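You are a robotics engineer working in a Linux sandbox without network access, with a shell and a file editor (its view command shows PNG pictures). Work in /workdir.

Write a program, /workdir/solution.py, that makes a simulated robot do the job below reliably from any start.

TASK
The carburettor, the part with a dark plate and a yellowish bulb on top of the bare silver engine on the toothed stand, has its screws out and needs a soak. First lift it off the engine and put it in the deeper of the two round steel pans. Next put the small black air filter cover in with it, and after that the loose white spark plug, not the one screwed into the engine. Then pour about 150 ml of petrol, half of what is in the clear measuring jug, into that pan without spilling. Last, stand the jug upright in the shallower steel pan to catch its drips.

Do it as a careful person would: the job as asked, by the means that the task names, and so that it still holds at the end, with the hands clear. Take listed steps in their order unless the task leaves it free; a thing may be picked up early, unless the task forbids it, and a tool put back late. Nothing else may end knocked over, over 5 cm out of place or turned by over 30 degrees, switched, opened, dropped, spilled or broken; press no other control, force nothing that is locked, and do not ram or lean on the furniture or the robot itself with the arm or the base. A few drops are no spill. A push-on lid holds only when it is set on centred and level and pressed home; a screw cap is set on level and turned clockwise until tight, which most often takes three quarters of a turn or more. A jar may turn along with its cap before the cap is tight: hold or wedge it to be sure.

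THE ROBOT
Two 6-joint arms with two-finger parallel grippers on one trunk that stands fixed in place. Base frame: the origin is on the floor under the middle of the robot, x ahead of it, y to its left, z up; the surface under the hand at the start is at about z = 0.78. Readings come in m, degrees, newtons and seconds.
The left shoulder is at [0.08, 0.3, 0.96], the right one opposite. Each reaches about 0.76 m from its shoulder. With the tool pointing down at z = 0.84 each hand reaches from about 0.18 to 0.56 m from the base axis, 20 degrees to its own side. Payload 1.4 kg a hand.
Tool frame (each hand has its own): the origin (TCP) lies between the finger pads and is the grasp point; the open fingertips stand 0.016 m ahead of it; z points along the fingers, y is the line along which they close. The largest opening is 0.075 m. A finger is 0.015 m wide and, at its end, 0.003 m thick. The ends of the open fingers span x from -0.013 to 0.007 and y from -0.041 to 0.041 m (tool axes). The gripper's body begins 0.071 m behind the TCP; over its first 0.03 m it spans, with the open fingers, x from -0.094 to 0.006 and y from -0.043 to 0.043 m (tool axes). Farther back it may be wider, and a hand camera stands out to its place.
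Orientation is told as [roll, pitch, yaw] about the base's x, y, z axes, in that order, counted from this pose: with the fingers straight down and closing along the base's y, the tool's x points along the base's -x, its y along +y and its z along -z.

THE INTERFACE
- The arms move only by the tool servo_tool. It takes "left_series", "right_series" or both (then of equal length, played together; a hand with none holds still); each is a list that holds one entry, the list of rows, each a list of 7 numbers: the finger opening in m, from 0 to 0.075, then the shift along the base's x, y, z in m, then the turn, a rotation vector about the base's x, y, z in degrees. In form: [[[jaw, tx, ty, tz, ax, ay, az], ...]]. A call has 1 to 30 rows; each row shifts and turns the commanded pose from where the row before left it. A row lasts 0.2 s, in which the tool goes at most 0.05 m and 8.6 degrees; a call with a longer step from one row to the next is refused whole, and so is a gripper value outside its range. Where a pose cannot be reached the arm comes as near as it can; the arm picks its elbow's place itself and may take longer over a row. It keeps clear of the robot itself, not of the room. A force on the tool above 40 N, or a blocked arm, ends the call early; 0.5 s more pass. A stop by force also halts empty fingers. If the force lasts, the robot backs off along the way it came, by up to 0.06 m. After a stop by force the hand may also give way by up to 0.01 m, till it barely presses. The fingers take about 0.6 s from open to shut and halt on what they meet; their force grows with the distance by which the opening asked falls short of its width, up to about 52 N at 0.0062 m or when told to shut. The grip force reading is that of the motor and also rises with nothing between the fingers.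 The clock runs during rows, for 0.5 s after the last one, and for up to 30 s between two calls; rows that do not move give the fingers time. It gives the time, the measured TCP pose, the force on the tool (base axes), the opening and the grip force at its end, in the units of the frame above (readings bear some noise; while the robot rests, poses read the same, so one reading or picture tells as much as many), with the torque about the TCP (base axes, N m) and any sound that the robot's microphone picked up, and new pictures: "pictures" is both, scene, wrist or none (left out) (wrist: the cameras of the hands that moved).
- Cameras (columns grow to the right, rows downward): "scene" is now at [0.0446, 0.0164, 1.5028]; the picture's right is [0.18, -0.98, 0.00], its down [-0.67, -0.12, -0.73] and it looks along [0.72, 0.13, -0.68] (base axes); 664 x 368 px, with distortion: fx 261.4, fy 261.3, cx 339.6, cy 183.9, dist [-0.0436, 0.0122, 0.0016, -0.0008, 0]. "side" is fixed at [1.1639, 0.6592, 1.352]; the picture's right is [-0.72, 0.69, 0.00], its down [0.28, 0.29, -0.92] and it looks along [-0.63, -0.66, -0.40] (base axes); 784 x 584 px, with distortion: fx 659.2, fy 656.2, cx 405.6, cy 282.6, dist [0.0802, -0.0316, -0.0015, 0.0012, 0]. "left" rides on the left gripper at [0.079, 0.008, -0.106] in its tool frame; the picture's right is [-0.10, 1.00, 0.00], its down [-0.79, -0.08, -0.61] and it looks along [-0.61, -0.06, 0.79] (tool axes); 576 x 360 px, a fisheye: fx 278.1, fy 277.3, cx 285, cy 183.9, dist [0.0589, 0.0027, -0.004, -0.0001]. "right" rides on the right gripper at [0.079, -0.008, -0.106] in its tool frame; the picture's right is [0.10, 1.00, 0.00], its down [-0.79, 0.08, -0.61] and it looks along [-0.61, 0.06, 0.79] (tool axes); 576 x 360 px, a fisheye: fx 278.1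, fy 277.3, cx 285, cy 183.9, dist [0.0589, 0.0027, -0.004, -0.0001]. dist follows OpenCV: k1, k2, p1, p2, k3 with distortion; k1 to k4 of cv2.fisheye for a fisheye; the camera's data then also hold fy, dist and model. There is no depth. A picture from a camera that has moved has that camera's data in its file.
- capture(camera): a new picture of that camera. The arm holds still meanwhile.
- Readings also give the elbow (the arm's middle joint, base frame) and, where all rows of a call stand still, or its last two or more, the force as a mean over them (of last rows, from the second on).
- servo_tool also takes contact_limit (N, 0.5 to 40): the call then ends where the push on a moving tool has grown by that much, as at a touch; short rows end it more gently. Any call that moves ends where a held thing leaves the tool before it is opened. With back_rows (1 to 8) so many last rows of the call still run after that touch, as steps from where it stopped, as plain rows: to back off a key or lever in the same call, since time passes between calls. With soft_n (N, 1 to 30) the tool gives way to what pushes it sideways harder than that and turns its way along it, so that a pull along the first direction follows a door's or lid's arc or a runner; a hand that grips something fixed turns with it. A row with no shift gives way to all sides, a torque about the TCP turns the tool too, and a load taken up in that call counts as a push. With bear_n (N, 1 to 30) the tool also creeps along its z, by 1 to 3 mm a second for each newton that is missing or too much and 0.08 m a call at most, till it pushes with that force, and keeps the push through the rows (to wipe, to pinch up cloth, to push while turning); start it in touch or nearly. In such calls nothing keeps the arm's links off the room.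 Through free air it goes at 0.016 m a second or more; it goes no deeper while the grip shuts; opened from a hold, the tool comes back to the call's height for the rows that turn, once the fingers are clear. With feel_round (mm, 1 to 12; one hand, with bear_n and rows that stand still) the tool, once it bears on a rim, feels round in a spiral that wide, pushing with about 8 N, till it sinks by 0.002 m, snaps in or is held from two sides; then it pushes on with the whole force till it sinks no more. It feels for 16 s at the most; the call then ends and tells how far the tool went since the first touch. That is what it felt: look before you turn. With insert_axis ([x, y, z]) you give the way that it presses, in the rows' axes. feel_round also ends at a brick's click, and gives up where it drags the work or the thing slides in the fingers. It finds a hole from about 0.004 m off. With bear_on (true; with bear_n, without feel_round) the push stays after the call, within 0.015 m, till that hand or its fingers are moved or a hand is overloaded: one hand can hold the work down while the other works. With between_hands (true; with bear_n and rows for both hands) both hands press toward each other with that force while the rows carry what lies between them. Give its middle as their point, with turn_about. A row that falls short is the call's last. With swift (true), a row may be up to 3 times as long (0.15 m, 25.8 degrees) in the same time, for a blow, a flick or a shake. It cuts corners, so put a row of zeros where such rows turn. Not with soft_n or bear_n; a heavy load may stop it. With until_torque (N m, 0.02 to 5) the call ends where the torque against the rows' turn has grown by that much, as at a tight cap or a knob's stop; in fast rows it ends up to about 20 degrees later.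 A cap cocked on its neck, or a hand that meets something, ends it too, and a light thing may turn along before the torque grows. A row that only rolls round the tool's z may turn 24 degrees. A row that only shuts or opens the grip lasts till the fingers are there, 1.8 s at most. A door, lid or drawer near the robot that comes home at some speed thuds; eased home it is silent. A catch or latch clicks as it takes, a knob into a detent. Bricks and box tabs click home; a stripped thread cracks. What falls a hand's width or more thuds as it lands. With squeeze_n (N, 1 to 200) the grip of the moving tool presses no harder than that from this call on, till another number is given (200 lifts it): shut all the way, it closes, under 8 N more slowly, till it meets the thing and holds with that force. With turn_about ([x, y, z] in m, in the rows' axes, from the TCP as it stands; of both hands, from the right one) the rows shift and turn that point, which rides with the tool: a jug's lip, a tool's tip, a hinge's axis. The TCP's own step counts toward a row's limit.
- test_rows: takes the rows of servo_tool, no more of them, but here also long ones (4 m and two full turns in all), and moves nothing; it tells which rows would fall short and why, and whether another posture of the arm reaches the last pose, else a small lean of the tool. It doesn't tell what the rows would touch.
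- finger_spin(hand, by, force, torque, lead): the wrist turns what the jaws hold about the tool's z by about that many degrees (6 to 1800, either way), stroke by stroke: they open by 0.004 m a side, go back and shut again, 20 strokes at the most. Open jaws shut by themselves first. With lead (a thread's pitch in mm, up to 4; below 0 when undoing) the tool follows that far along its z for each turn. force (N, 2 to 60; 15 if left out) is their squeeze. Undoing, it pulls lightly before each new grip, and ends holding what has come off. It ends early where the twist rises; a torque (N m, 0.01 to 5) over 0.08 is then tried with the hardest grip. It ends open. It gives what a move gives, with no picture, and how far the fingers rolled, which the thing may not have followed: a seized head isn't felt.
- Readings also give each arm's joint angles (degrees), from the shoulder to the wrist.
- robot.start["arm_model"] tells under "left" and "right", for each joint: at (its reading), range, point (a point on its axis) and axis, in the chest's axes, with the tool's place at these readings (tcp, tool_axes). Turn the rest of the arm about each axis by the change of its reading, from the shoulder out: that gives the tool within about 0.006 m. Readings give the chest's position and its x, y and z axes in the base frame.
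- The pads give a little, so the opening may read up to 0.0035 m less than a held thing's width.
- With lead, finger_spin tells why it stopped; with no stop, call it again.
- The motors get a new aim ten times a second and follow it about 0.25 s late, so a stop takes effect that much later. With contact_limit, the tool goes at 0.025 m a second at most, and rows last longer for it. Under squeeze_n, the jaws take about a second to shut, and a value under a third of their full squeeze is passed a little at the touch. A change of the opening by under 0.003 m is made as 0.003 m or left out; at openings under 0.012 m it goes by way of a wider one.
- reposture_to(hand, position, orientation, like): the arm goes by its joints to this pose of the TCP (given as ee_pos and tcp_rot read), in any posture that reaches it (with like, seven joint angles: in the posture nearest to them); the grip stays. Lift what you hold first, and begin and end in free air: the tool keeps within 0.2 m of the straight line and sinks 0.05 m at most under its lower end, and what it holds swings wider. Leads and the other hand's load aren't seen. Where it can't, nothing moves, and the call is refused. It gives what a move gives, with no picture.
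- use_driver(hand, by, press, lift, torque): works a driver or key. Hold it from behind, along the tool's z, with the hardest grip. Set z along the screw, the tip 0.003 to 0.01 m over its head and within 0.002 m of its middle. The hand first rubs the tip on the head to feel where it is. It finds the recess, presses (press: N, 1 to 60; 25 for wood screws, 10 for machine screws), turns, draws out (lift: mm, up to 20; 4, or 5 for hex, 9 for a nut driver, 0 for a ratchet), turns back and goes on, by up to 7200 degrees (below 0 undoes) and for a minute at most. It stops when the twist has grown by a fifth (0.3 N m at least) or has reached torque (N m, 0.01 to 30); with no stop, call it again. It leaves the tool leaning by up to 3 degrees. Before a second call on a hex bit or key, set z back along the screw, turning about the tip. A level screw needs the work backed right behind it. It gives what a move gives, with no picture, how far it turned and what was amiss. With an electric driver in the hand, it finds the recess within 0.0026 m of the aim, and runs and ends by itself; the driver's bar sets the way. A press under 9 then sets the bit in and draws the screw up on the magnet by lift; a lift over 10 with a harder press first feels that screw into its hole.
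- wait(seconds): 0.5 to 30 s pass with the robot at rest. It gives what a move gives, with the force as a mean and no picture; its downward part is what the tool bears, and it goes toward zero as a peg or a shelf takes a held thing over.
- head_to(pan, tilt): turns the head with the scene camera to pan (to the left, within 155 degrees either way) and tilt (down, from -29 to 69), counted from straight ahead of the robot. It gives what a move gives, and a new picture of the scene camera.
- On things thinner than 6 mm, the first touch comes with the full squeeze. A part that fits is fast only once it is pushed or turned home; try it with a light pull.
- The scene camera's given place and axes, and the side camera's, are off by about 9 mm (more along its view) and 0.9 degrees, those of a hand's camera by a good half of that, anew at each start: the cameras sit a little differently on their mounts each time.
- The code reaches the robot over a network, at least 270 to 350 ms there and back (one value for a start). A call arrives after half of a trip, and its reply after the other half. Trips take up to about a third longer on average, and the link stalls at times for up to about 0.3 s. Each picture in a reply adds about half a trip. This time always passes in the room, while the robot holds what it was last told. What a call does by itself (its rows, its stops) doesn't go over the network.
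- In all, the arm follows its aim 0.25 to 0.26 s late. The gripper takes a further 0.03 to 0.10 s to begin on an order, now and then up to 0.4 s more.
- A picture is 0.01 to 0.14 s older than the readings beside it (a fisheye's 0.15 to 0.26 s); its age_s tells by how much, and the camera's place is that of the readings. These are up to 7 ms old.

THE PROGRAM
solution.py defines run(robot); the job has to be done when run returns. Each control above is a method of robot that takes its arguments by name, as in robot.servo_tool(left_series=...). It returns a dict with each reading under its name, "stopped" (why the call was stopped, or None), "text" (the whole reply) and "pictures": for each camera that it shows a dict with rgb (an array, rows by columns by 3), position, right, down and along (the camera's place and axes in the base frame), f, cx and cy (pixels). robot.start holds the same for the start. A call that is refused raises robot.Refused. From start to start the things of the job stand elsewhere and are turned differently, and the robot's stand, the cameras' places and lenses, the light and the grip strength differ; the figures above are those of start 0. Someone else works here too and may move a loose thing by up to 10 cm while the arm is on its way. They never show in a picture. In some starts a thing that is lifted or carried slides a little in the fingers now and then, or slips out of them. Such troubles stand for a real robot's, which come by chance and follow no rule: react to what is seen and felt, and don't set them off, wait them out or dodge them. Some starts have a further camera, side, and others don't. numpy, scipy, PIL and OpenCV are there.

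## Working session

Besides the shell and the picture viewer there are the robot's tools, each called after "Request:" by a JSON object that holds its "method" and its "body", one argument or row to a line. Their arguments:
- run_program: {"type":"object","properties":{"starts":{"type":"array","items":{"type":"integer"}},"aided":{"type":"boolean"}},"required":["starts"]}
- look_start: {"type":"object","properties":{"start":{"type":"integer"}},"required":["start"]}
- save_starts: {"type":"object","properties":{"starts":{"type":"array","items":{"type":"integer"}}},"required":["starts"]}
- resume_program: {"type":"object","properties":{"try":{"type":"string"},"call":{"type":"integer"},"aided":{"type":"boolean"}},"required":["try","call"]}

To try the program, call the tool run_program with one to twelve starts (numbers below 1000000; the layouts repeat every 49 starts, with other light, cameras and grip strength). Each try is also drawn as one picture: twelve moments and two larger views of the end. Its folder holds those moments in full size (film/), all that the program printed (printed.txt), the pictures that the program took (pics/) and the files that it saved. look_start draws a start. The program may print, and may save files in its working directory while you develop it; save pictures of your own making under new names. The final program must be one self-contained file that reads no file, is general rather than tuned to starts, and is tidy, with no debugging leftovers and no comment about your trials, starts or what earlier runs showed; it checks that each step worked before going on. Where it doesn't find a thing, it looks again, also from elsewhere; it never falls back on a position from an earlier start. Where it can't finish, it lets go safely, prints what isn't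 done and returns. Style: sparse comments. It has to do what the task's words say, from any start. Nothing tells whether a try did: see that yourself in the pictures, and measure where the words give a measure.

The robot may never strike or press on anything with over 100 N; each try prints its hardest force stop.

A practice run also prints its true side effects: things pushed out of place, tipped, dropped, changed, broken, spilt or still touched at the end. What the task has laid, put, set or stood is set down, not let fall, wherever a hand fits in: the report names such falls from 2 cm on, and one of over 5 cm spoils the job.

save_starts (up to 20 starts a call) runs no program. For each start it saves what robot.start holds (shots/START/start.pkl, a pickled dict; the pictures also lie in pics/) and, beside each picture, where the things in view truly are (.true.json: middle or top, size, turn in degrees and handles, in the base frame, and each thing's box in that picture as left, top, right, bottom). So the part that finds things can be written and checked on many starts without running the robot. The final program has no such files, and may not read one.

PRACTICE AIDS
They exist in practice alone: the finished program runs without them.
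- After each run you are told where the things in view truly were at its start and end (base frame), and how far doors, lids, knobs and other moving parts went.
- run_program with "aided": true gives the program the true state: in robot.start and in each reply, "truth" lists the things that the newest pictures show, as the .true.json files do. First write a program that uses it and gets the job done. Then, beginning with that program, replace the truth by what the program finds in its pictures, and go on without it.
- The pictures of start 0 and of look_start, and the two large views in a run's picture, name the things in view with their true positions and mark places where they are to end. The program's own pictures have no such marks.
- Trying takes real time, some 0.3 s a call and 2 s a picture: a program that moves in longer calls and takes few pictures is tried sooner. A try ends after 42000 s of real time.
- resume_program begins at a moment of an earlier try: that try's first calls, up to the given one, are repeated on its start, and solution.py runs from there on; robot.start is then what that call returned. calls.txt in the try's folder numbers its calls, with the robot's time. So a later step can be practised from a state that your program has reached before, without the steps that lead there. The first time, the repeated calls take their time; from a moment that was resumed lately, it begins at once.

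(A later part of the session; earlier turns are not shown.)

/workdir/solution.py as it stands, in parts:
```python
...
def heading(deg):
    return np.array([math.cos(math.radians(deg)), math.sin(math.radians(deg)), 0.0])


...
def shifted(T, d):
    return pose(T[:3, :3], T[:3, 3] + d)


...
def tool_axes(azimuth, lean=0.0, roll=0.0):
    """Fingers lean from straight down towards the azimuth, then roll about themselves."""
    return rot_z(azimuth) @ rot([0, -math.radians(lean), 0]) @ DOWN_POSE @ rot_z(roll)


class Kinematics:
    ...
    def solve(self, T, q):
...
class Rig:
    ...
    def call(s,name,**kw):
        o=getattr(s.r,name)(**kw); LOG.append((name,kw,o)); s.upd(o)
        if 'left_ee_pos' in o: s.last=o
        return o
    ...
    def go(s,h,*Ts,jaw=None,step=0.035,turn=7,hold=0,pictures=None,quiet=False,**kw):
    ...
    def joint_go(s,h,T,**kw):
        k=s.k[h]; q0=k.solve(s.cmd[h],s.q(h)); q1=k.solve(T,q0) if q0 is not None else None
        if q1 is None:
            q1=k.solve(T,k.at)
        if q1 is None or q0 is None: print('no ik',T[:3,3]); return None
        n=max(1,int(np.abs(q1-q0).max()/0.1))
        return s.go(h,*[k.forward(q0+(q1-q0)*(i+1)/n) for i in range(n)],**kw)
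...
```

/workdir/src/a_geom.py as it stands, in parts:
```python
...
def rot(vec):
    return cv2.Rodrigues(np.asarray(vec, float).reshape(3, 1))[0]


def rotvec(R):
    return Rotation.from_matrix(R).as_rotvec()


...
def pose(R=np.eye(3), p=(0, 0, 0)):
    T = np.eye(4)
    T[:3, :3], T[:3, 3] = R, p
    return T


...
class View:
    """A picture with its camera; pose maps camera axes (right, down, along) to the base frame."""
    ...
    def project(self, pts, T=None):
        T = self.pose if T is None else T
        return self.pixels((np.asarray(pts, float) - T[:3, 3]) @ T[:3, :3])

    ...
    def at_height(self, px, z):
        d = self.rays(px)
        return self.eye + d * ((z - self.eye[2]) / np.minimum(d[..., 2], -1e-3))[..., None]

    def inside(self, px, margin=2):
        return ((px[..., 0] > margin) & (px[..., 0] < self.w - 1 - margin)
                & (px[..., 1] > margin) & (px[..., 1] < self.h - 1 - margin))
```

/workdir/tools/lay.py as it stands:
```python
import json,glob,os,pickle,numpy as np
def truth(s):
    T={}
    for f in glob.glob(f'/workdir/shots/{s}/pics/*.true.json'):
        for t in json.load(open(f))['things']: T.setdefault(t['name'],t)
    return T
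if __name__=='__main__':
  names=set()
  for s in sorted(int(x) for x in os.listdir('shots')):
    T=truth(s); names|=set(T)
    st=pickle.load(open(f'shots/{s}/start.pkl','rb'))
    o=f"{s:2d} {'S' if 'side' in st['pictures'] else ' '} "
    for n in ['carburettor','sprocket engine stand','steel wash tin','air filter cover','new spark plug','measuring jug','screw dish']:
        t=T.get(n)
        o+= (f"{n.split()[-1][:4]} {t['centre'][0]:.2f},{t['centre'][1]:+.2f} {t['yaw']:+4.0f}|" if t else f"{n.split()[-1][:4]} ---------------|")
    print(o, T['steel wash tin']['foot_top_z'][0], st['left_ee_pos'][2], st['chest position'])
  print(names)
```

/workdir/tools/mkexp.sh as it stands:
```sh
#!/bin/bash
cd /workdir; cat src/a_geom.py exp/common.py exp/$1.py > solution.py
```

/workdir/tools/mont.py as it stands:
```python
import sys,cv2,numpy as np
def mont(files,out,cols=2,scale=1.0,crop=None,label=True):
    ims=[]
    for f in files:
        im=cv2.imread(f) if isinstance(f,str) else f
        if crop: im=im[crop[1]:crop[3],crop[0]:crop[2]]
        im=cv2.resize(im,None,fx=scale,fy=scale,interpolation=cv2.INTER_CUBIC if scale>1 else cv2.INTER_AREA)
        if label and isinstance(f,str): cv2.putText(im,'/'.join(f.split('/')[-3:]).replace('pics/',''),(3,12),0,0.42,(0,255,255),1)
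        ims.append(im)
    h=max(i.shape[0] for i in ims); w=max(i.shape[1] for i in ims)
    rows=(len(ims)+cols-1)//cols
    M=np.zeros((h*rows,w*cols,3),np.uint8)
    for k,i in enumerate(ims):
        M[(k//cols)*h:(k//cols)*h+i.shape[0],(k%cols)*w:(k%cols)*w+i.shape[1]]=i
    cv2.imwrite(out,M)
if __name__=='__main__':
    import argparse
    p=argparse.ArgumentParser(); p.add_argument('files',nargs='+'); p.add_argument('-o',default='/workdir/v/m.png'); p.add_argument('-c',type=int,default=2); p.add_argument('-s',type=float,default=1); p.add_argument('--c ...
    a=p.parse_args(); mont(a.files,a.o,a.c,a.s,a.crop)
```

View /workdir/v/a.png

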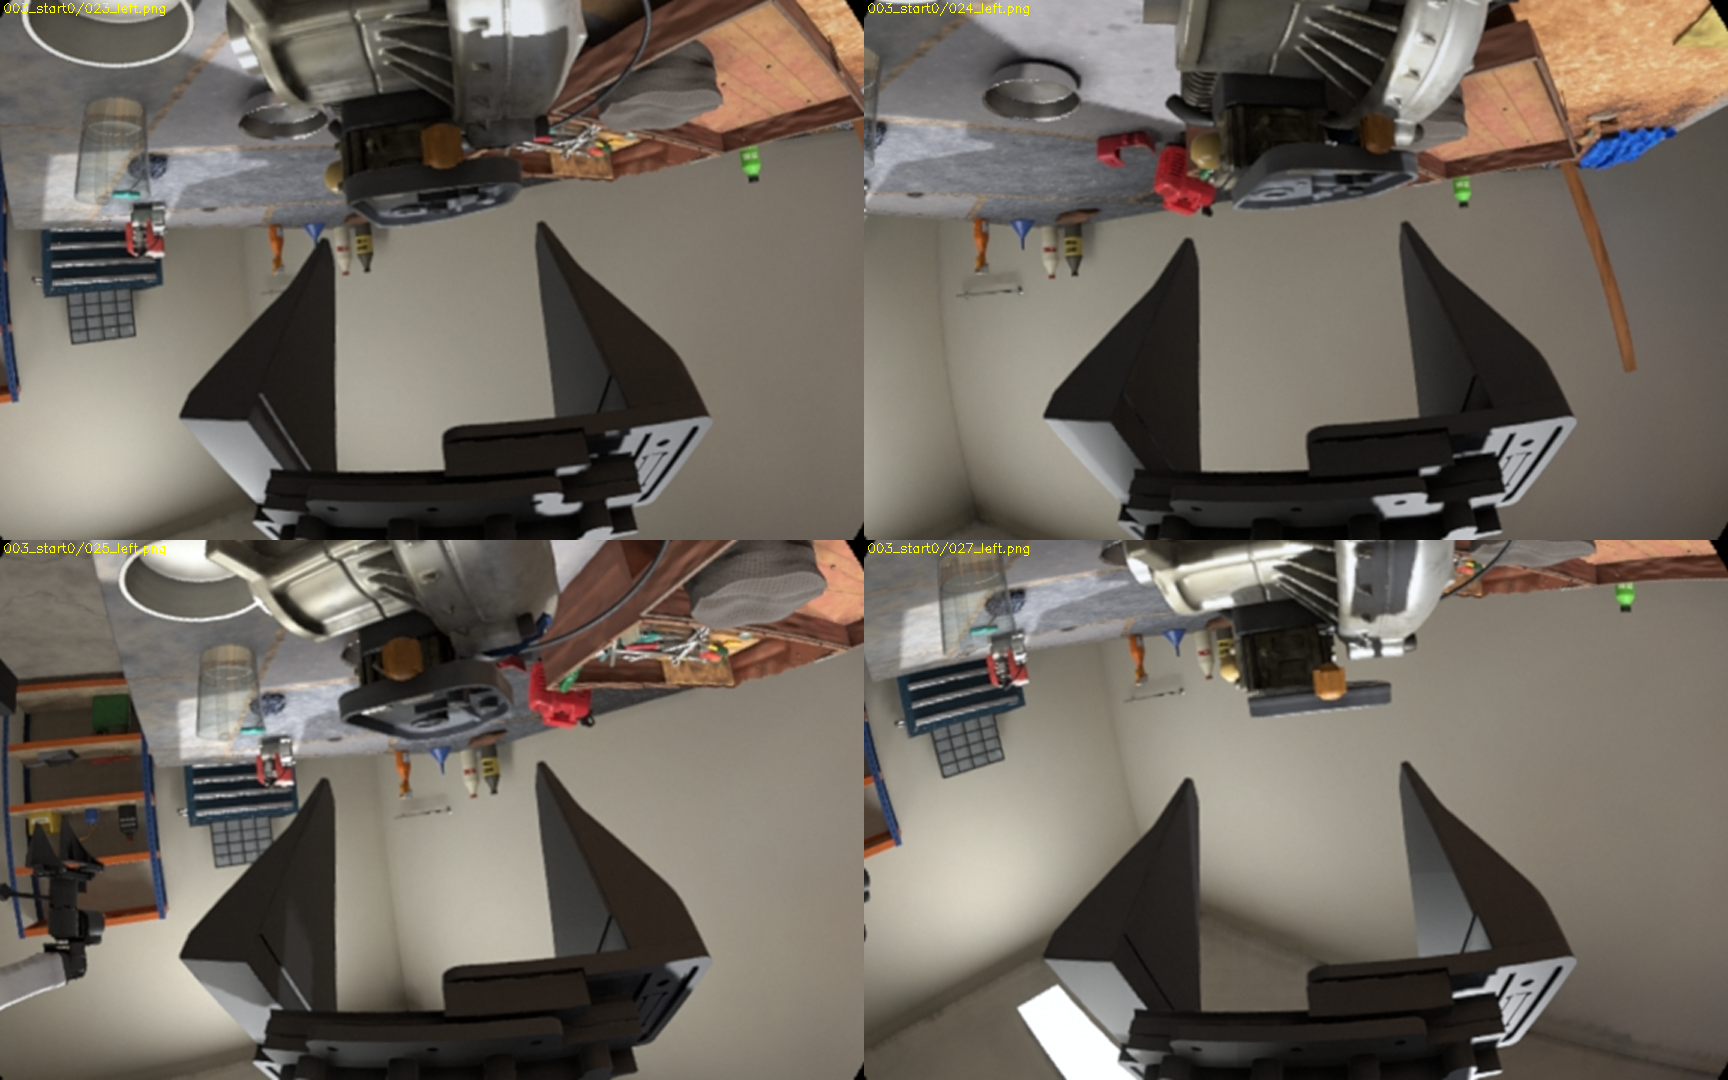

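View /workdir/v/b.png

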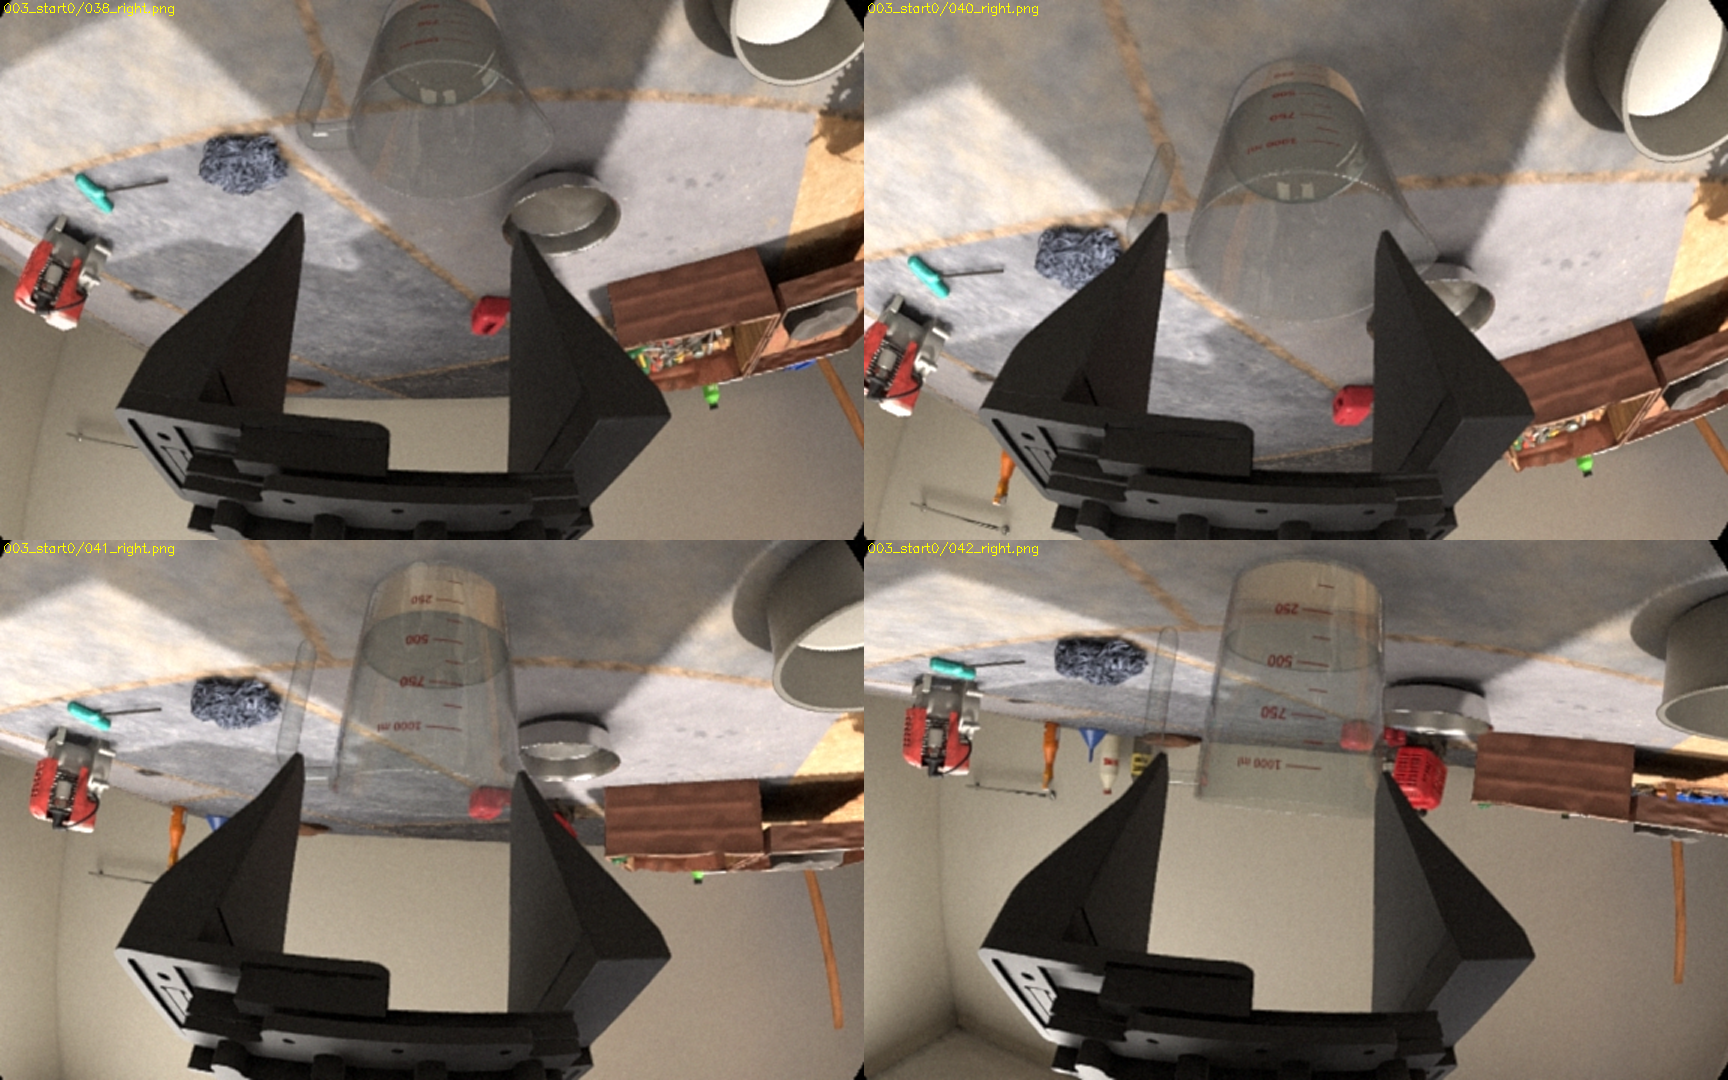

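View /workdir/v/c.png

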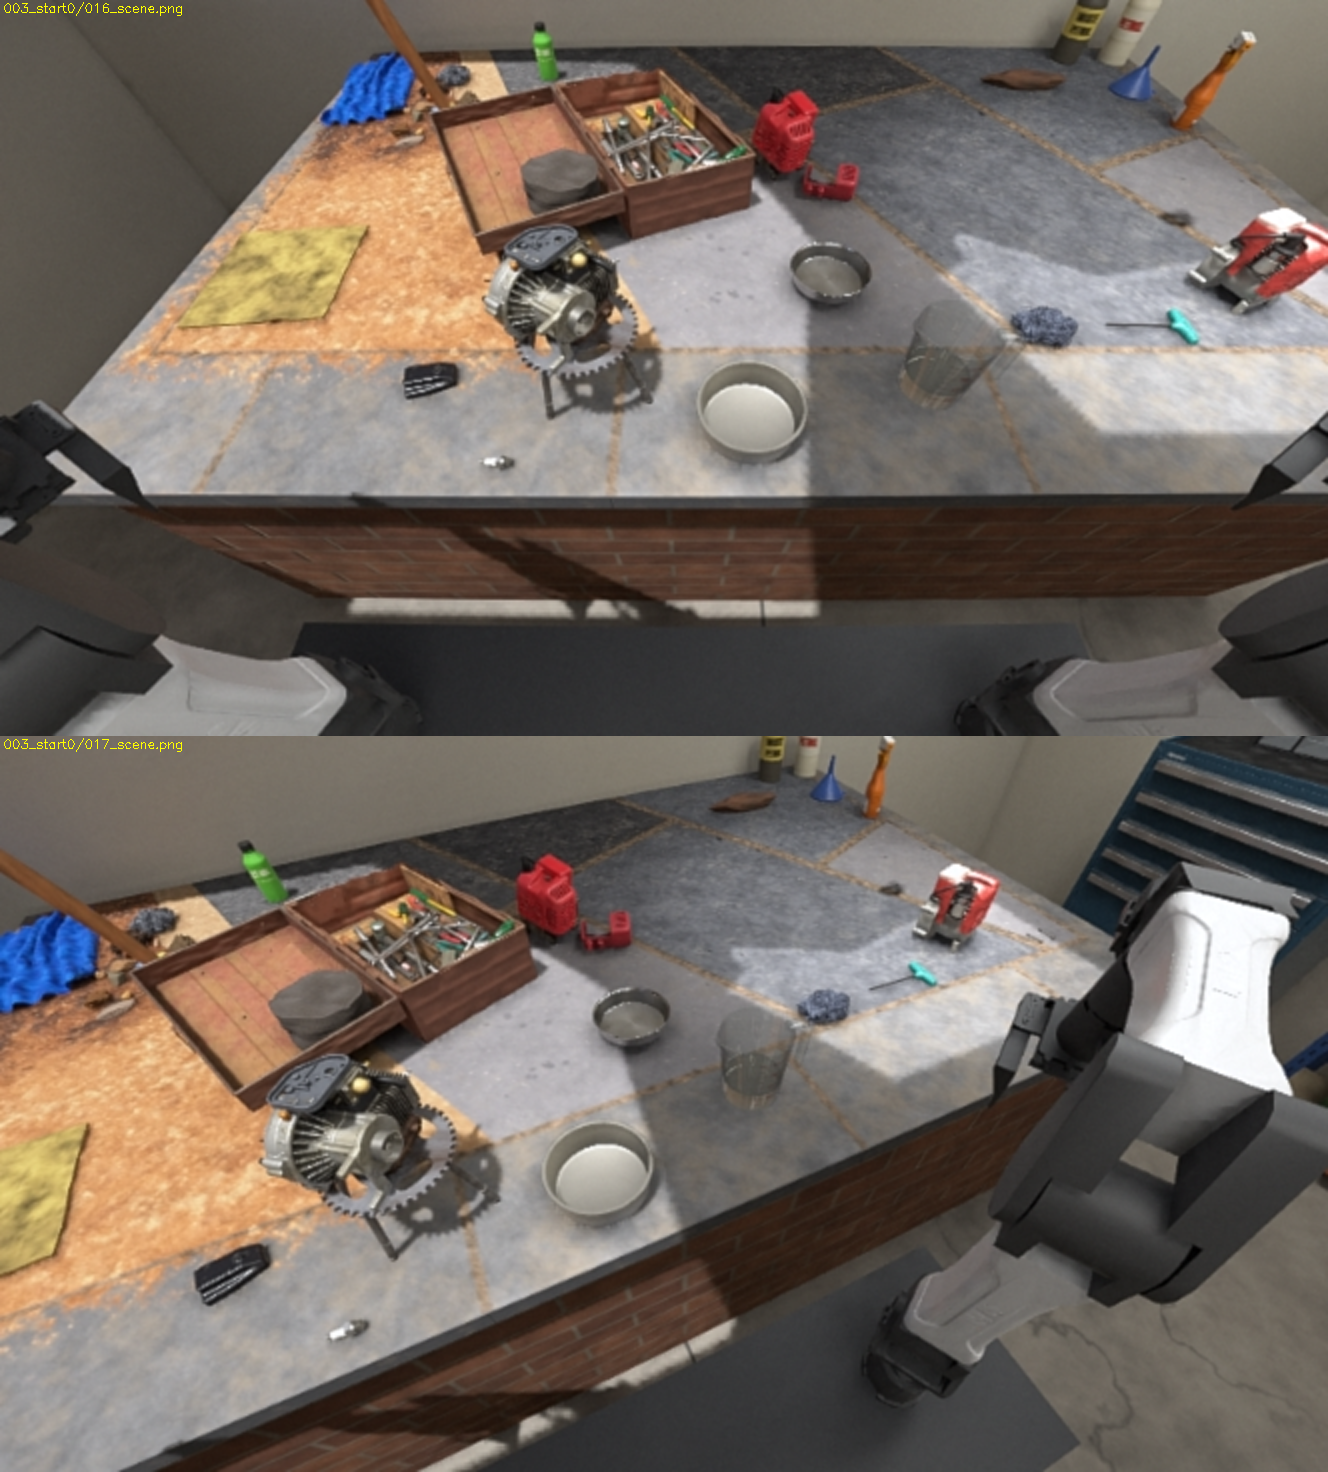

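```bash
cd /workdir; R=runs/003_start0/pics; python3 tools/mont.py $R/0{30,31,33,37}_left.png $R/0{47,49}_right.png -o v/a.png -s 1.3; python3 - <<'E'
import cv2,sys,glob
sys.path.insert(0,'tools')
from mont import mont
from lay import truth
import json
ims=[]
for s in [0,3,9,10,14,29,31,32,28,39,15,17]:
    T={t['name']:t for t in json.load(open(f'shots/{s}/pics/000_side.true.json'))['things']}
    if 'carburettor' not in T or 'box' not in T['carburettor']: continue
    b=T['carburettor']['box']; im=cv2.imread(f'shots/{s}/pics/000_side.png')
    cx,cy=(b[0]+b[2])//2,(b[1]+b[3])//2
    c=im[max(0,cy-35):cy+55,max(0,cx-60):cx+60]
    ims.append(cv2.resize(c,None,fx=3.3,fy=3.3,interpolation=cv2.INTER_CUBIC))
mont(ims,'v/b.png',4)
E
```

```text
(no output)
```

View /workdir/v/a.png

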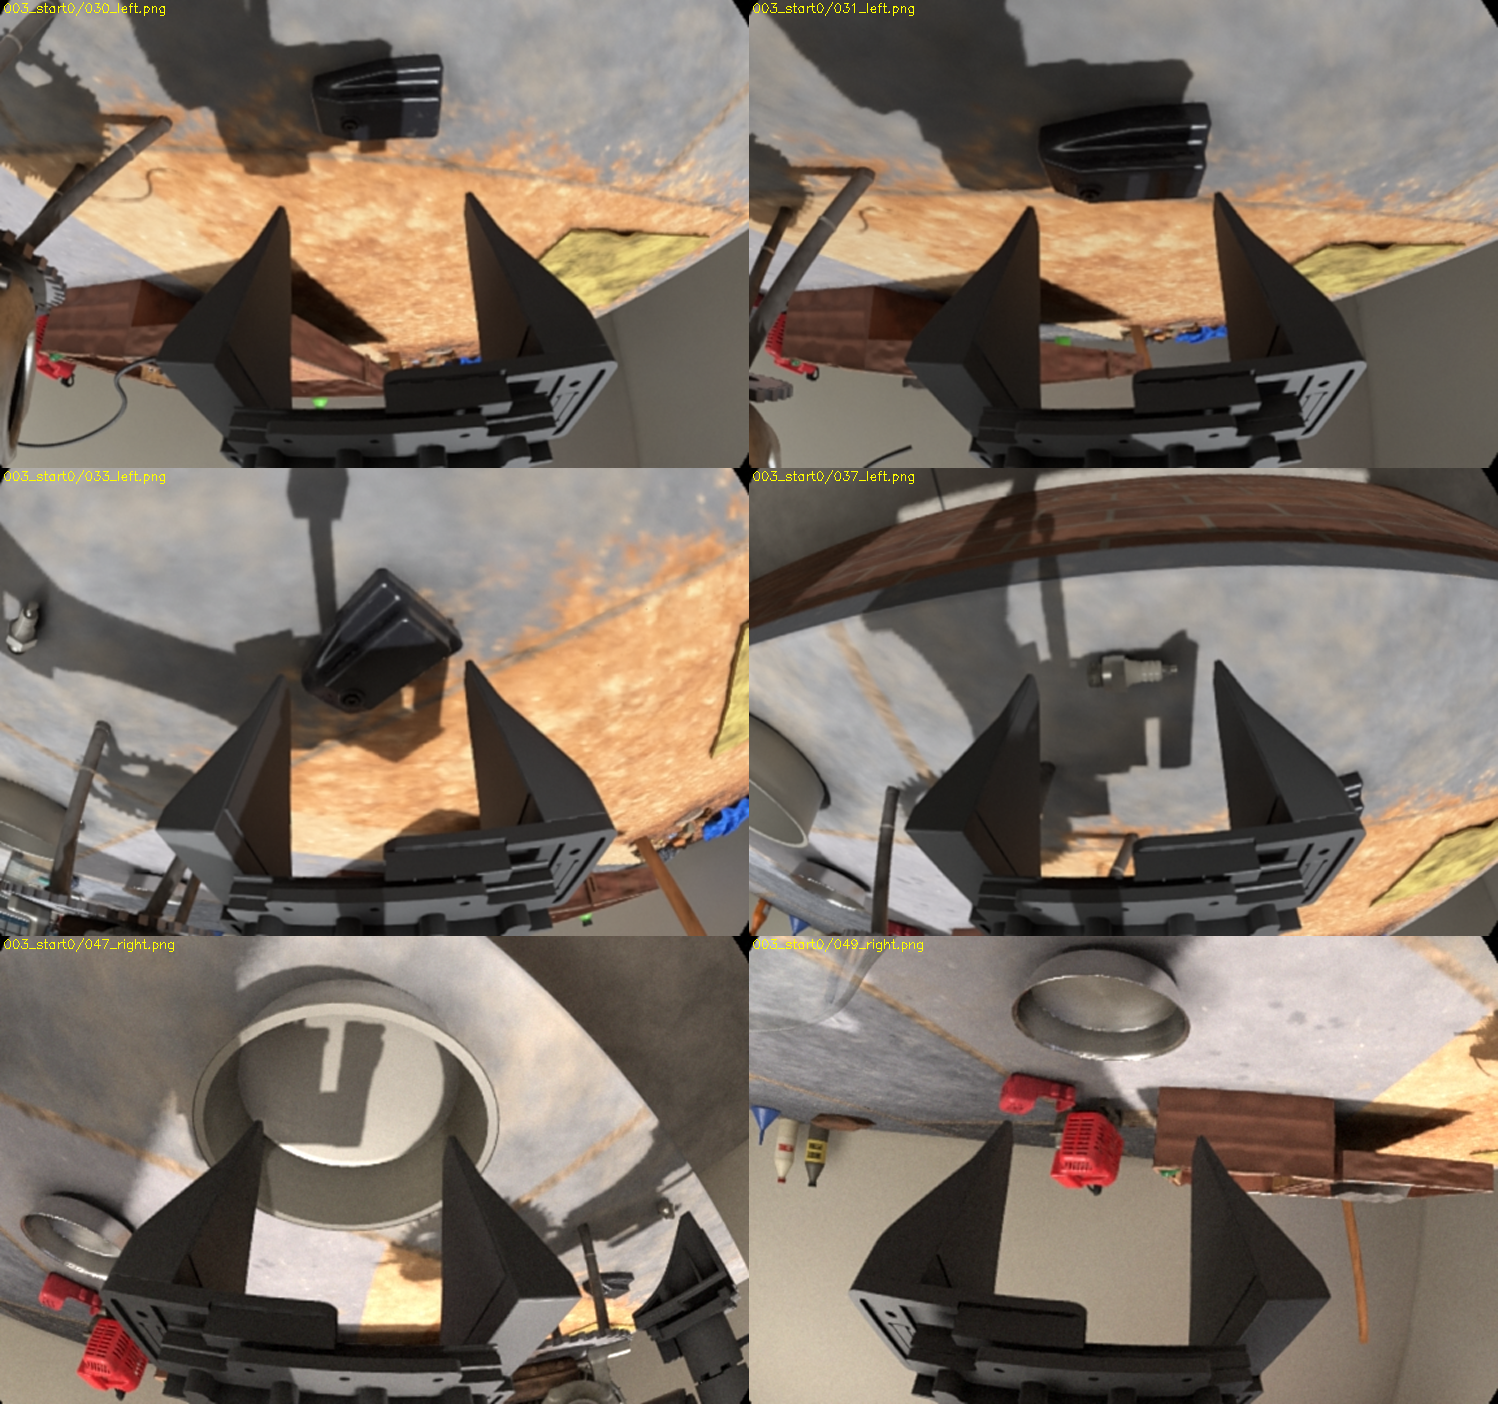

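View /workdir/v/b.png

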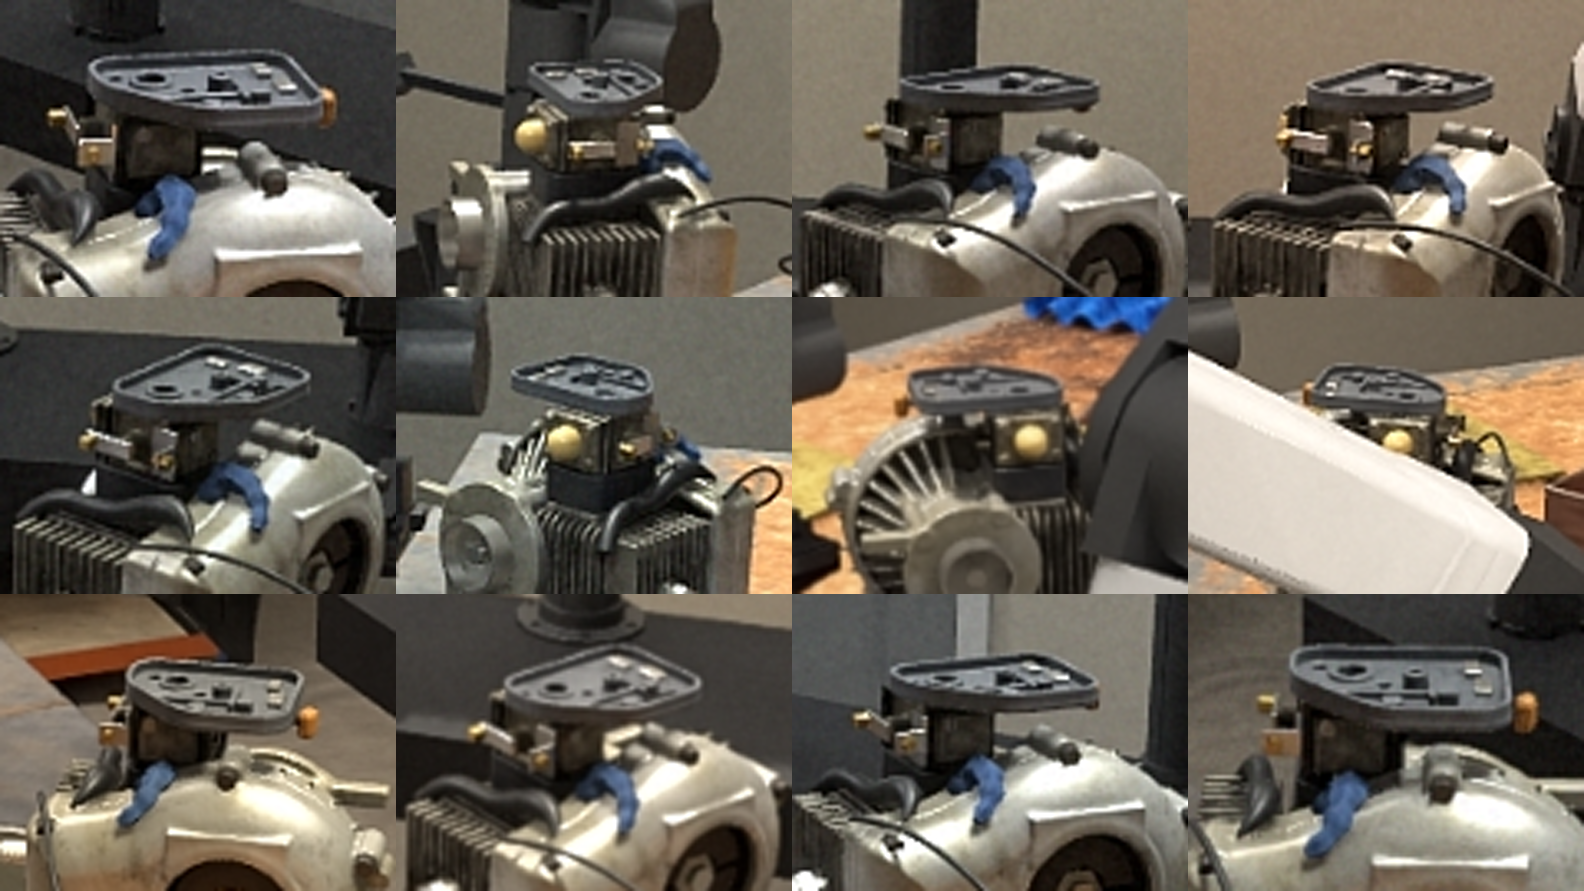

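```bash
cd /workdir; cat > tools/dev.py <<'E'
import sys,os,pickle,json,glob
sys.path.insert(0,'/workdir/src'); sys.path.insert(0,'/workdir/tools')
from a_geom import *
from mont import mont
from lay import truth
np.set_printoptions(precision=4,suppress=True,linewidth=170)
Z=0.78
X0,X1,Y0,Y1=0.33,1.75,-1.3,0.95     # room frame = base frame of start 0
def room_offset(T):
    c=T['sprocket engine stand']['centre'] if 'sprocket engine stand' in T else None
    return np.array([round((0.557-c[0])/0.05)*0.05,round((0.165-c[1])/0.05)*0.05,0])
def grid(res):
    xs=np.arange(X1,X0,-res); ys=np.arange(Y1,Y0,-res)
    return np.stack(list(np.meshgrid(xs,ys,indexing='ij'))+[np.full((len(xs),len(ys)),Z)],-1)
def ortho(v,G,off=0,mask=None):
    P=G-off
    px=v.project(P).astype(np.float32)
    im=cv2.remap(v.rgb,px[...,0],px[...,1],cv2.INTER_CUBIC)
    loc=(P-v.eye)@v.pose[:3,:3]
    ok=v.inside(px)&(loc[...,2]>0.3*np.linalg.norm(loc,axis=-1))
    if mask is not None: ok&=cv2.remap(mask.astype(np.uint8),px[...,0],px[...,1],cv2.INTER_NEAREST)>0
    return im,ok
def feat(im,ok,s0=1.0,s1=5):
    L=np.log(im.astype(np.float32)+12); w=ok.astype(np.float32)
    F=np.dstack([L.mean(2),1.5*(L[...,0]-L[...,2])])
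    b=lambda a,s: cv2.GaussianBlur(a*w[...,None],(0,0),s)/np.maximum(cv2.GaussianBlur(w,(0,0),s),1e-3)[...,None]
    D=(b(F,s0)-b(F,s1))*w[...,None]
    e=np.sqrt(cv2.GaussianBlur((D**2).sum(2),(0,0),s1))+0.01
    return (D/e[...,None]).astype(np.float32)
def match(F,ok,M,mok,half,search,step,thr=0.45):
    out=[]
    H,W=ok.shape; m=half+search
    for i in range(m,H-m,step):
        for j in range(m,W-m,step):
            if not(ok[i,j] and mok[i,j]) or ok[i-half:i+half+1,j-half:j+half+1].mean()<0.85: continue
            r=cv2.matchTemplate(M[i-m:i+m+1,j-m:j+m+1],F[i-half:i+half+1,j-half:j+half+1],cv2.TM_CCORR_NORMED)
            _,mx,_,(b,a)=cv2.minMaxLoc(r)
            if mx<thr or not(0<a<2*search and 0<b<2*search): continue
            da=(r[a-1,b]-r[a+1,b])/(2*(r[a-1,b]+r[a+1,b]-2*mx)-1e-9); db=(r[a,b-1]-r[a,b+1])/(2*(r[a,b-1]+r[a,b+1]-2*mx)-1e-9)
            out.append((i,j,i+a-search+da,j+b-search+db,mx))
    return np.array(out).reshape(-1,5)
def fitpose(v,P,px,scales=(12,5,2,1,0.6)):
    T0=v.pose.copy(); x=np.zeros(6)
    mk=lambda x: pose(rot(x[:3])@T0[:3,:3],T0[:3,3]+x[3:])
    for sc in scales:
        x=optimize.least_squares(lambda x:(v.project(P,mk(x))-px).ravel(),x,loss='cauchy',f_scale=sc,x_scale=0.01,max_nfev=25).x
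    v.pose=mk(x); e=np.linalg.norm(v.project(P)-px,axis=1)
    return e
def align(v,G,res,M,mok,off,mask=None,half=14,search=12,step=14,thr=0.45,scales=(12,5,2,1,0.6)):
    im,ok=ortho(v,G,off,mask); m=match(feat(im,ok),ok,M,mok,half,search,step,thr)
    if len(m)<10: return np.array([99.])
    w=lambda i,j: np.stack([X1-i*res,Y1-j*res,np.full(len(i),Z)],-1)-off
    return fitpose(v,w(m[:,2],m[:,3]),v.project(w(m[:,0],m[:,1])),scales)
E
cat > tools/mkmap.py <<'E'
from dev import *
V=[]
for s in sorted(int(x) for x in os.listdir('shots')):
    st=pickle.load(open(f'shots/{s}/start.pkl','rb')); off=room_offset(truth(s))
    for c in('scene','side'): V.append((s,c,View(st['pictures'][c]),off))
def build(G,sel):
    S=np.zeros((len(sel),)+G.shape,np.uint8); K=np.zeros((len(sel),)+G.shape[:2],bool)
    for k,(s,c,v,off) in enumerate(sel):
        im,ok=ortho(v,G,off); S[k]=im; K[k]=ok
    out=np.zeros(G.shape,np.uint8)
    for i in range(0,G.shape[0],20):
        a=S[:,i:i+20].astype(np.float32); a[~K[:,i:i+20]]=np.nan
        out[i:i+20]=np.nan_to_num(np.nanmedian(a,0))
    return out,K.sum(0)>=5
import warnings; warnings.simplefilter('ignore')
res=0.003; G=grid(res)
# seed with the clearest single view, then regauge
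log=pickle.load(open('runs/003_start0/log.pkl','rb'))
v0=View([o for n,k,o in log if n=='head_to'][0]['pictures']['scene'])
M,mok=ortho(v0,G)
for it in range(3):
    F=feat(M,mok)
    n=[]
    for s,c,v,off in V:
        e=align(v,G,res,F,mok,off,search=16 if it==0 else 6,step=16,thr=0.4); n.append((e<1.5).sum())
    good=[x for x,k in zip(V,n) if k>25]
    # gauge: planar similarity so that mean error of told poses vanishes
    A=[];B=[]
    for s,c,v,off in good:
        P=np.array([[x,y,Z] for x in(0.5,0.8,1.0) for y in(-0.5,0,0.4)])-off
        px=v.project(P); ok=v.inside(px); T=v.pose; v.pose=v.told; Q=v.at_height(px,Z); v.pose=T
        A+=list((P+off)[ok]); B+=list((Q+off)[ok])
    A=np.array(A)[:,:2];B=np.array(B)[:,:2]
    Hm=cv2.findHomography(A,B,0)[0]
    print(it,len(good),np.median(n),Hm.ravel(),flush=True)
    for s,c,v,off in V:
        P=np.array([[x,y,Z] for x in np.linspace(0.4,1.3,8) for y in np.linspace(-0.8,0.7,8)])
        px=v.project(P-off); ok=v.inside(px); Q=P.copy(); Q[:,:2]=cv2.perspectiveTransform(P[None,:,:2].copy(),Hm)[0]
        fitpose(v,(Q-off)[ok],px[ok],(50,))
    M,mok=build(G,good)
G=grid(0.002); M,mok=build(G,good)
pickle.dump((M,mok,{(s,c):v.pose for s,c,v,off in good}),open('map.pkl','wb'))
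cv2.imwrite('v/map.png',M[...,::-1])
for c0 in('scene','side'):
    d=np.array([np.r_[(v.pose-v.told)[:3,3]@v.told[:3,:3]*1e3,np.degrees(rotvec(v.told[:3,:3].T@v.pose[:3,:3]))] for s,c,v,off in good if c==c0])
    print(c0,len(d),d.mean(0),d.std(0))
E
cd /workdir; time python3 tools/mkmap.py
```

```text
0 75 109.0 [ 0.9799 -0.0013  0.0016  0.0061  0.9857  0.0065  0.0028 -0.0125  1.    ]
1 78 194.0 [ 0.9993 -0.0007  0.0025  0.0041  1.0028 -0.0021  0.0042 -0.0022  1.    ]
2 78 222.0 [ 0.9995  0.0004  0.0011  0.0019  1.0017 -0.0012  0.0017 -0.0005  1.    ]
scene 39 [ 3.922  -0.4739 -0.27   -0.0211 -0.0843 -0.0293] [ 5.8094  6.8613 10.3832  0.5191  0.4249  0.4397]
side 39 [ 1.1235  0.3767 -3.0256  0.0158  0.0472 -0.0534] [3.1097 4.5077 6.7261 0.316  0.3585 0.2998]
real	2m5.458s
user	2m8.598s
sys	0m3.735s
```

View /workdir/v/map.png

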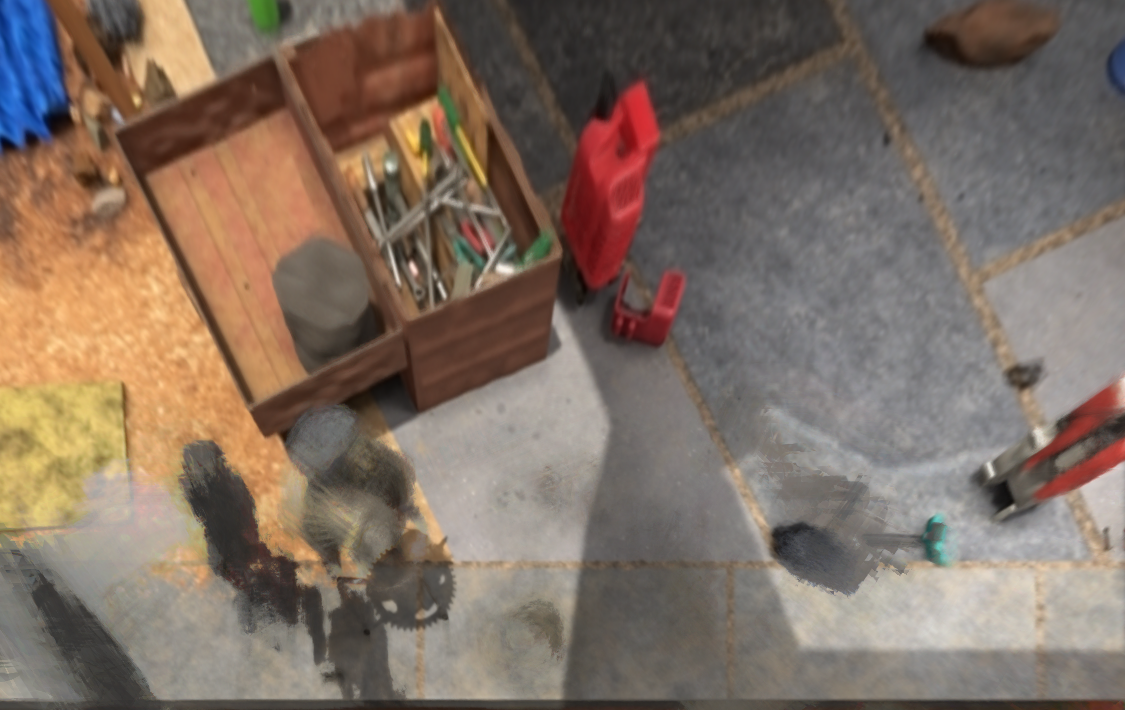

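```bash
cd /workdir
cat > exp/e2.py <<'E'
def main(g):
    rng=np.random.default_rng(1)
    for h,sg in(('left',1),('right',-1)):
        g.go(h,shifted(g.cmd[h],[0,0,0.13]))
        g.go(h,pose(tool_axes(sg*60,10),[0.2,sg*0.52,1.05]))
    g.call('head_to',pan=0,tilt=52)
    g.call('head_to',pan=-25,tilt=50)
    g.call('head_to',pan=25,tilt=50)
    g.call('head_to',pan=0,tilt=65)
    g.call('capture',camera='side')
    for h,sg in(('left',1),('right',-1)):
        k=g.k[h]; n=0
        while n<24:
            az=rng.uniform(5,50) if sg>0 else rng.uniform(-45,25)
            r=rng.uniform(0.3,0.62); z=rng.uniform(0.92,1.08) if sg>0 else rng.uniform(1.0,1.12)
            p=np.array([0.06,sg*0.3,z])+heading(az)*r
            if sg>0 and p[1]<0.42: continue
            T=pose(tool_axes(az+rng.uniform(-35,35),rng.uniform(-10,35),rng.uniform(-100,100)),p)
            q=k.solve(T,k.at)
            if q is None or q[2]<0.5: continue
            n+=1
            g.joint_go(h,T,pictures='wrist',hold=1,quiet=True)
        g.joint_go(h,pose(tool_axes(sg*60,10),[0.2,sg*0.52,1.05]))
E
tools/mkexp.sh e2
```

```text
(no output)
```

Request:
{"method": "run_program", "body": {
  "starts": [0,27],
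  "aided": true
}}

```text
start 0: the program ran to its end; ended at 235 s after 64 calls; force stops 0; side effects: none; picture: runs/004_start0/film.png
truly, at the start (base frame, m): carburettor middle [0.562, 0.174, 1.049], turned -125.0 degrees; steel wash tin middle [0.472, -0.097, 0.809], turned 101.0 degrees; air filter cover middle [0.556, 0.428, 0.793], turned 12.0 degrees; new spark plug middle [0.4, 0.284, 0.789], turned -90.0 degrees; measuring jug middle [0.541, -0.415, 0.852], turned -93.0 degrees; screw dish middle [0.785, -0.272, 0.801], turned -14.0 degrees; starter cup middle [0.541, 0.187, 0.982], turned to 0.0 degrees (shut 0.0, open 360.0); sprocket engine stand middle [0.557, 0.165, 0.85], turned -90.0 degrees; bare engine middle [0.556, 0.18, 0.985], turned -125.0 degrees; choke lever middle [0.533, 0.198, 1.059], turned to 0.0 degrees (shut 0.0, open 40.0); intake block middle [0.567, 0.159, 1.021], turned -125.0 degrees; stop switch wire middle [0.639, 0.237, 0.992]; primer bulb middle [0.549, 0.133, 1.046], slid to -0.0 (shut 0.0, open 0.006); throttle lever middle [0.581, 0.138, 1.046], turned to -0.0 degrees (shut 0.0, open 60.0); spark plug middle [0.621, 0.113, 0.97], turned -125.0 degrees; oily cotton rag middle [0.662, -0.638, 0.794]
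truly, at the end (base frame, m): carburettor middle [0.562, 0.174, 1.049], turned -125.0 degrees; steel wash tin middle [0.472, -0.097, 0.809], turned 101.0 degrees; air filter cover middle [0.556, 0.428, 0.793], turned 12.0 degrees; new spark plug middle [0.4, 0.284, 0.789], turned -90.0 degrees; measuring jug middle [0.541, -0.415, 0.852], turned -93.0 degrees; screw dish middle [0.785, -0.272, 0.801], turned -14.0 degrees
truly, parts that move: starter cup turns from 0 (shut) to 360 (open) degrees: 0 at the start, 0 to 0 on the way, 0 at the end; choke lever turns from 0 (shut) to 40 (open) degrees: 0 at the start, 0 to 0 on the way, 0 at the end; primer bulb slides from 0 (shut) to 6 (open) mm: -0 at the start, -0 to -0 on the way, -0 at the end; throttle lever turns from 0 (shut) to 60 (open) degrees: -0 at the start, -0 to -0 on the way, -0 at the end
1 left t 1.7 at [0.3907 0.2979 1.0061] off mm [ -2.2   0.5 -14.5] deg [0.1 0.1 0.1] F [4.3, -0.2, 2.4] w 0.075 0.1 q [ 0. 25. 69. 88. 90. -0.]
2 left t 4.5 at [0.1975 0.5194 1.0377] off mm [ -2.5  -0.6 -12.3] deg [0.3 0.1 0.2] F [-3.0, -3.6, -3.3] w 0.075 0.1 q [-58.  -1.  92.  79.  91.   2.]
3 right t 6.2 at [ 0.3902 -0.2992  1.0071] off mm [-3.8  0.6 -8.3] deg [-0.   0.4  0.2] F [-7.4, -0.5, -3.8] w 0.075 0.0 q [ 0. 25. 68. 88. 90. -0.]
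4 right t 8.8 at [ 0.1976 -0.519   1.0411] off mm [-2.4  1.  -8.9] deg [-0.3  0.3 -0.1] F [0.6, 0.5, 0.7] w 0.075 0.1 q [-58.  -1.  91.  80.  91.   2.]
35 left t 117.8 at [0.1992 0.5259 1.0405] off mm [-0.8  5.9 -9.5] deg [ 0.9 -0.5  0.2] F [0.7, -0.3, 1.9] w 0.075 0.1 q [-58.  -0.  90.  79.  90.   2.]
64 right t 234.9 at [ 0.2008 -0.5212  1.0404] off mm [ 0.8 -1.2 -9.5] deg [-0.3  0.3 -0.1] F [2.9, -3.5, 3.5] w 0.075 0.0 q [-57.  -0.  90.  80.  91.   3.]

start 27: the program ran to its end; ended at 237 s after 64 calls; force stops 0; side effects: none; picture: runs/004_start27/film.png
truly, at the start (base frame, m): carburettor middle [0.562, 0.174, 1.049], turned -125.0 degrees; steel wash tin middle [0.445, -0.08, 0.809], turned -163.0 degrees; air filter cover middle [0.517, 0.374, 0.793], turned 95.0 degrees; new spark plug middle [0.4, 0.284, 0.789], turned -90.0 degrees; measuring jug middle [0.55, -0.387, 0.852], turned 91.0 degrees; screw dish middle [0.737, -0.303, 0.801], turned 67.0 degrees; sprocket engine stand middle [0.557, 0.165, 0.85], turned -90.0 degrees; starter cup middle [0.541, 0.187, 0.982], turned to 0.0 degrees (shut 0.0, open 360.0); bare engine middle [0.556, 0.18, 0.985], turned -125.0 degrees; choke lever middle [0.533, 0.198, 1.059], turned to 0.0 degrees (shut 0.0, open 40.0); intake block middle [0.567, 0.159, 1.021], turned -125.0 degrees; stop switch wire middle [0.639, 0.237, 0.992]; primer bulb middle [0.549, 0.133, 1.046], slid to -0.0 (shut 0.0, open 0.006); throttle lever middle [0.581, 0.138, 1.046], turned to -0.0 degrees (shut 0.0, open 60.0); spark plug middle [0.621, 0.113, 0.97], turned -125.0 degrees; oily cotton rag middle [0.662, -0.638, 0.794]
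truly, at the end (base frame, m): carburettor middle [0.562, 0.174, 1.049], turned -125.0 degrees; steel wash tin middle [0.445, -0.08, 0.809], turned -163.0 degrees; air filter cover middle [0.517, 0.374, 0.793], turned 95.0 degrees; new spark plug middle [0.4, 0.284, 0.789], turned -90.0 degrees; measuring jug middle [0.55, -0.387, 0.852], turned 91.0 degrees; screw dish middle [0.737, -0.303, 0.801], turned 67.0 degrees
truly, parts that move: starter cup turns from 0 (shut) to 360 (open) degrees: 0 at the start, 0 to 0 on the way, 0 at the end; choke lever turns from 0 (shut) to 40 (open) degrees: 0 at the start, 0 to 0 on the way, 0 at the end; primer bulb slides from 0 (shut) to 6 (open) mm: -0 at the start, -0 to -0 on the way, -0 at the end; throttle lever turns from 0 (shut) to 60 (open) degrees: -0 at the start, -0 to -0 on the way, -0 at the end; toolbox hasp turns from 186 (shut) to 0 (open) degrees: -0 at the start, -0 to -0 on the way, -0 at the end
1 left t 1.6 at [0.3968 0.2994 1.0098] off mm [-1.  -0.4 -5.1] deg [-0.1 -0.4  0.1] F [-1.0, 0.3, -2.7] w 0.075 0.0 q [-0. 25. 67. 87. 89. -0.]
2 left t 4.3 at [0.198  0.5192 1.047 ] off mm [-2.  -0.8 -3. ] deg [-0.3  0.5  0.2] F [-1.4, -3.3, -3.9] w 0.075 0.0 q [-58.   0.  88.  82.  91.   2.]
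3 right t 6.0 at [ 0.4029 -0.2976  1.0117] off mm [ 3.8  0.2 -2.4] deg [ 0.  -1.7  0. ] F [-7.6, 0.7, -3.4] w 0.075 0.1 q [ 0. 25. 66. 86. 90. -0.]
4 right t 8.6 at [ 0.1986 -0.5192  1.0483] off mm [-1.4  0.8 -1.7] deg [ 0.6  0.6 -0.1] F [-0.6, 4.9, -4.3] w 0.075 0.0 q [-58.   0.  88.  83.  91.   2.]
35 left t 118.4 at [0.2018 0.5235 1.0495] off mm [ 1.8  3.5 -0.5] deg [0.2 0.2 0.3] F [1.8, -0.3, 0.6] w 0.075 0.1 q [-58.   1.  87.  82.  91.   3.]
64 right t 236.3 at [ 0.2023 -0.5192  1.0479] off mm [ 2.3  0.8 -2. ] deg [ 0.4  0.1 -0.1] F [0.7, -0.2, -0.2] w 0.075 0.0 q [-57.   0.  88.  82.  90.   3.]
```

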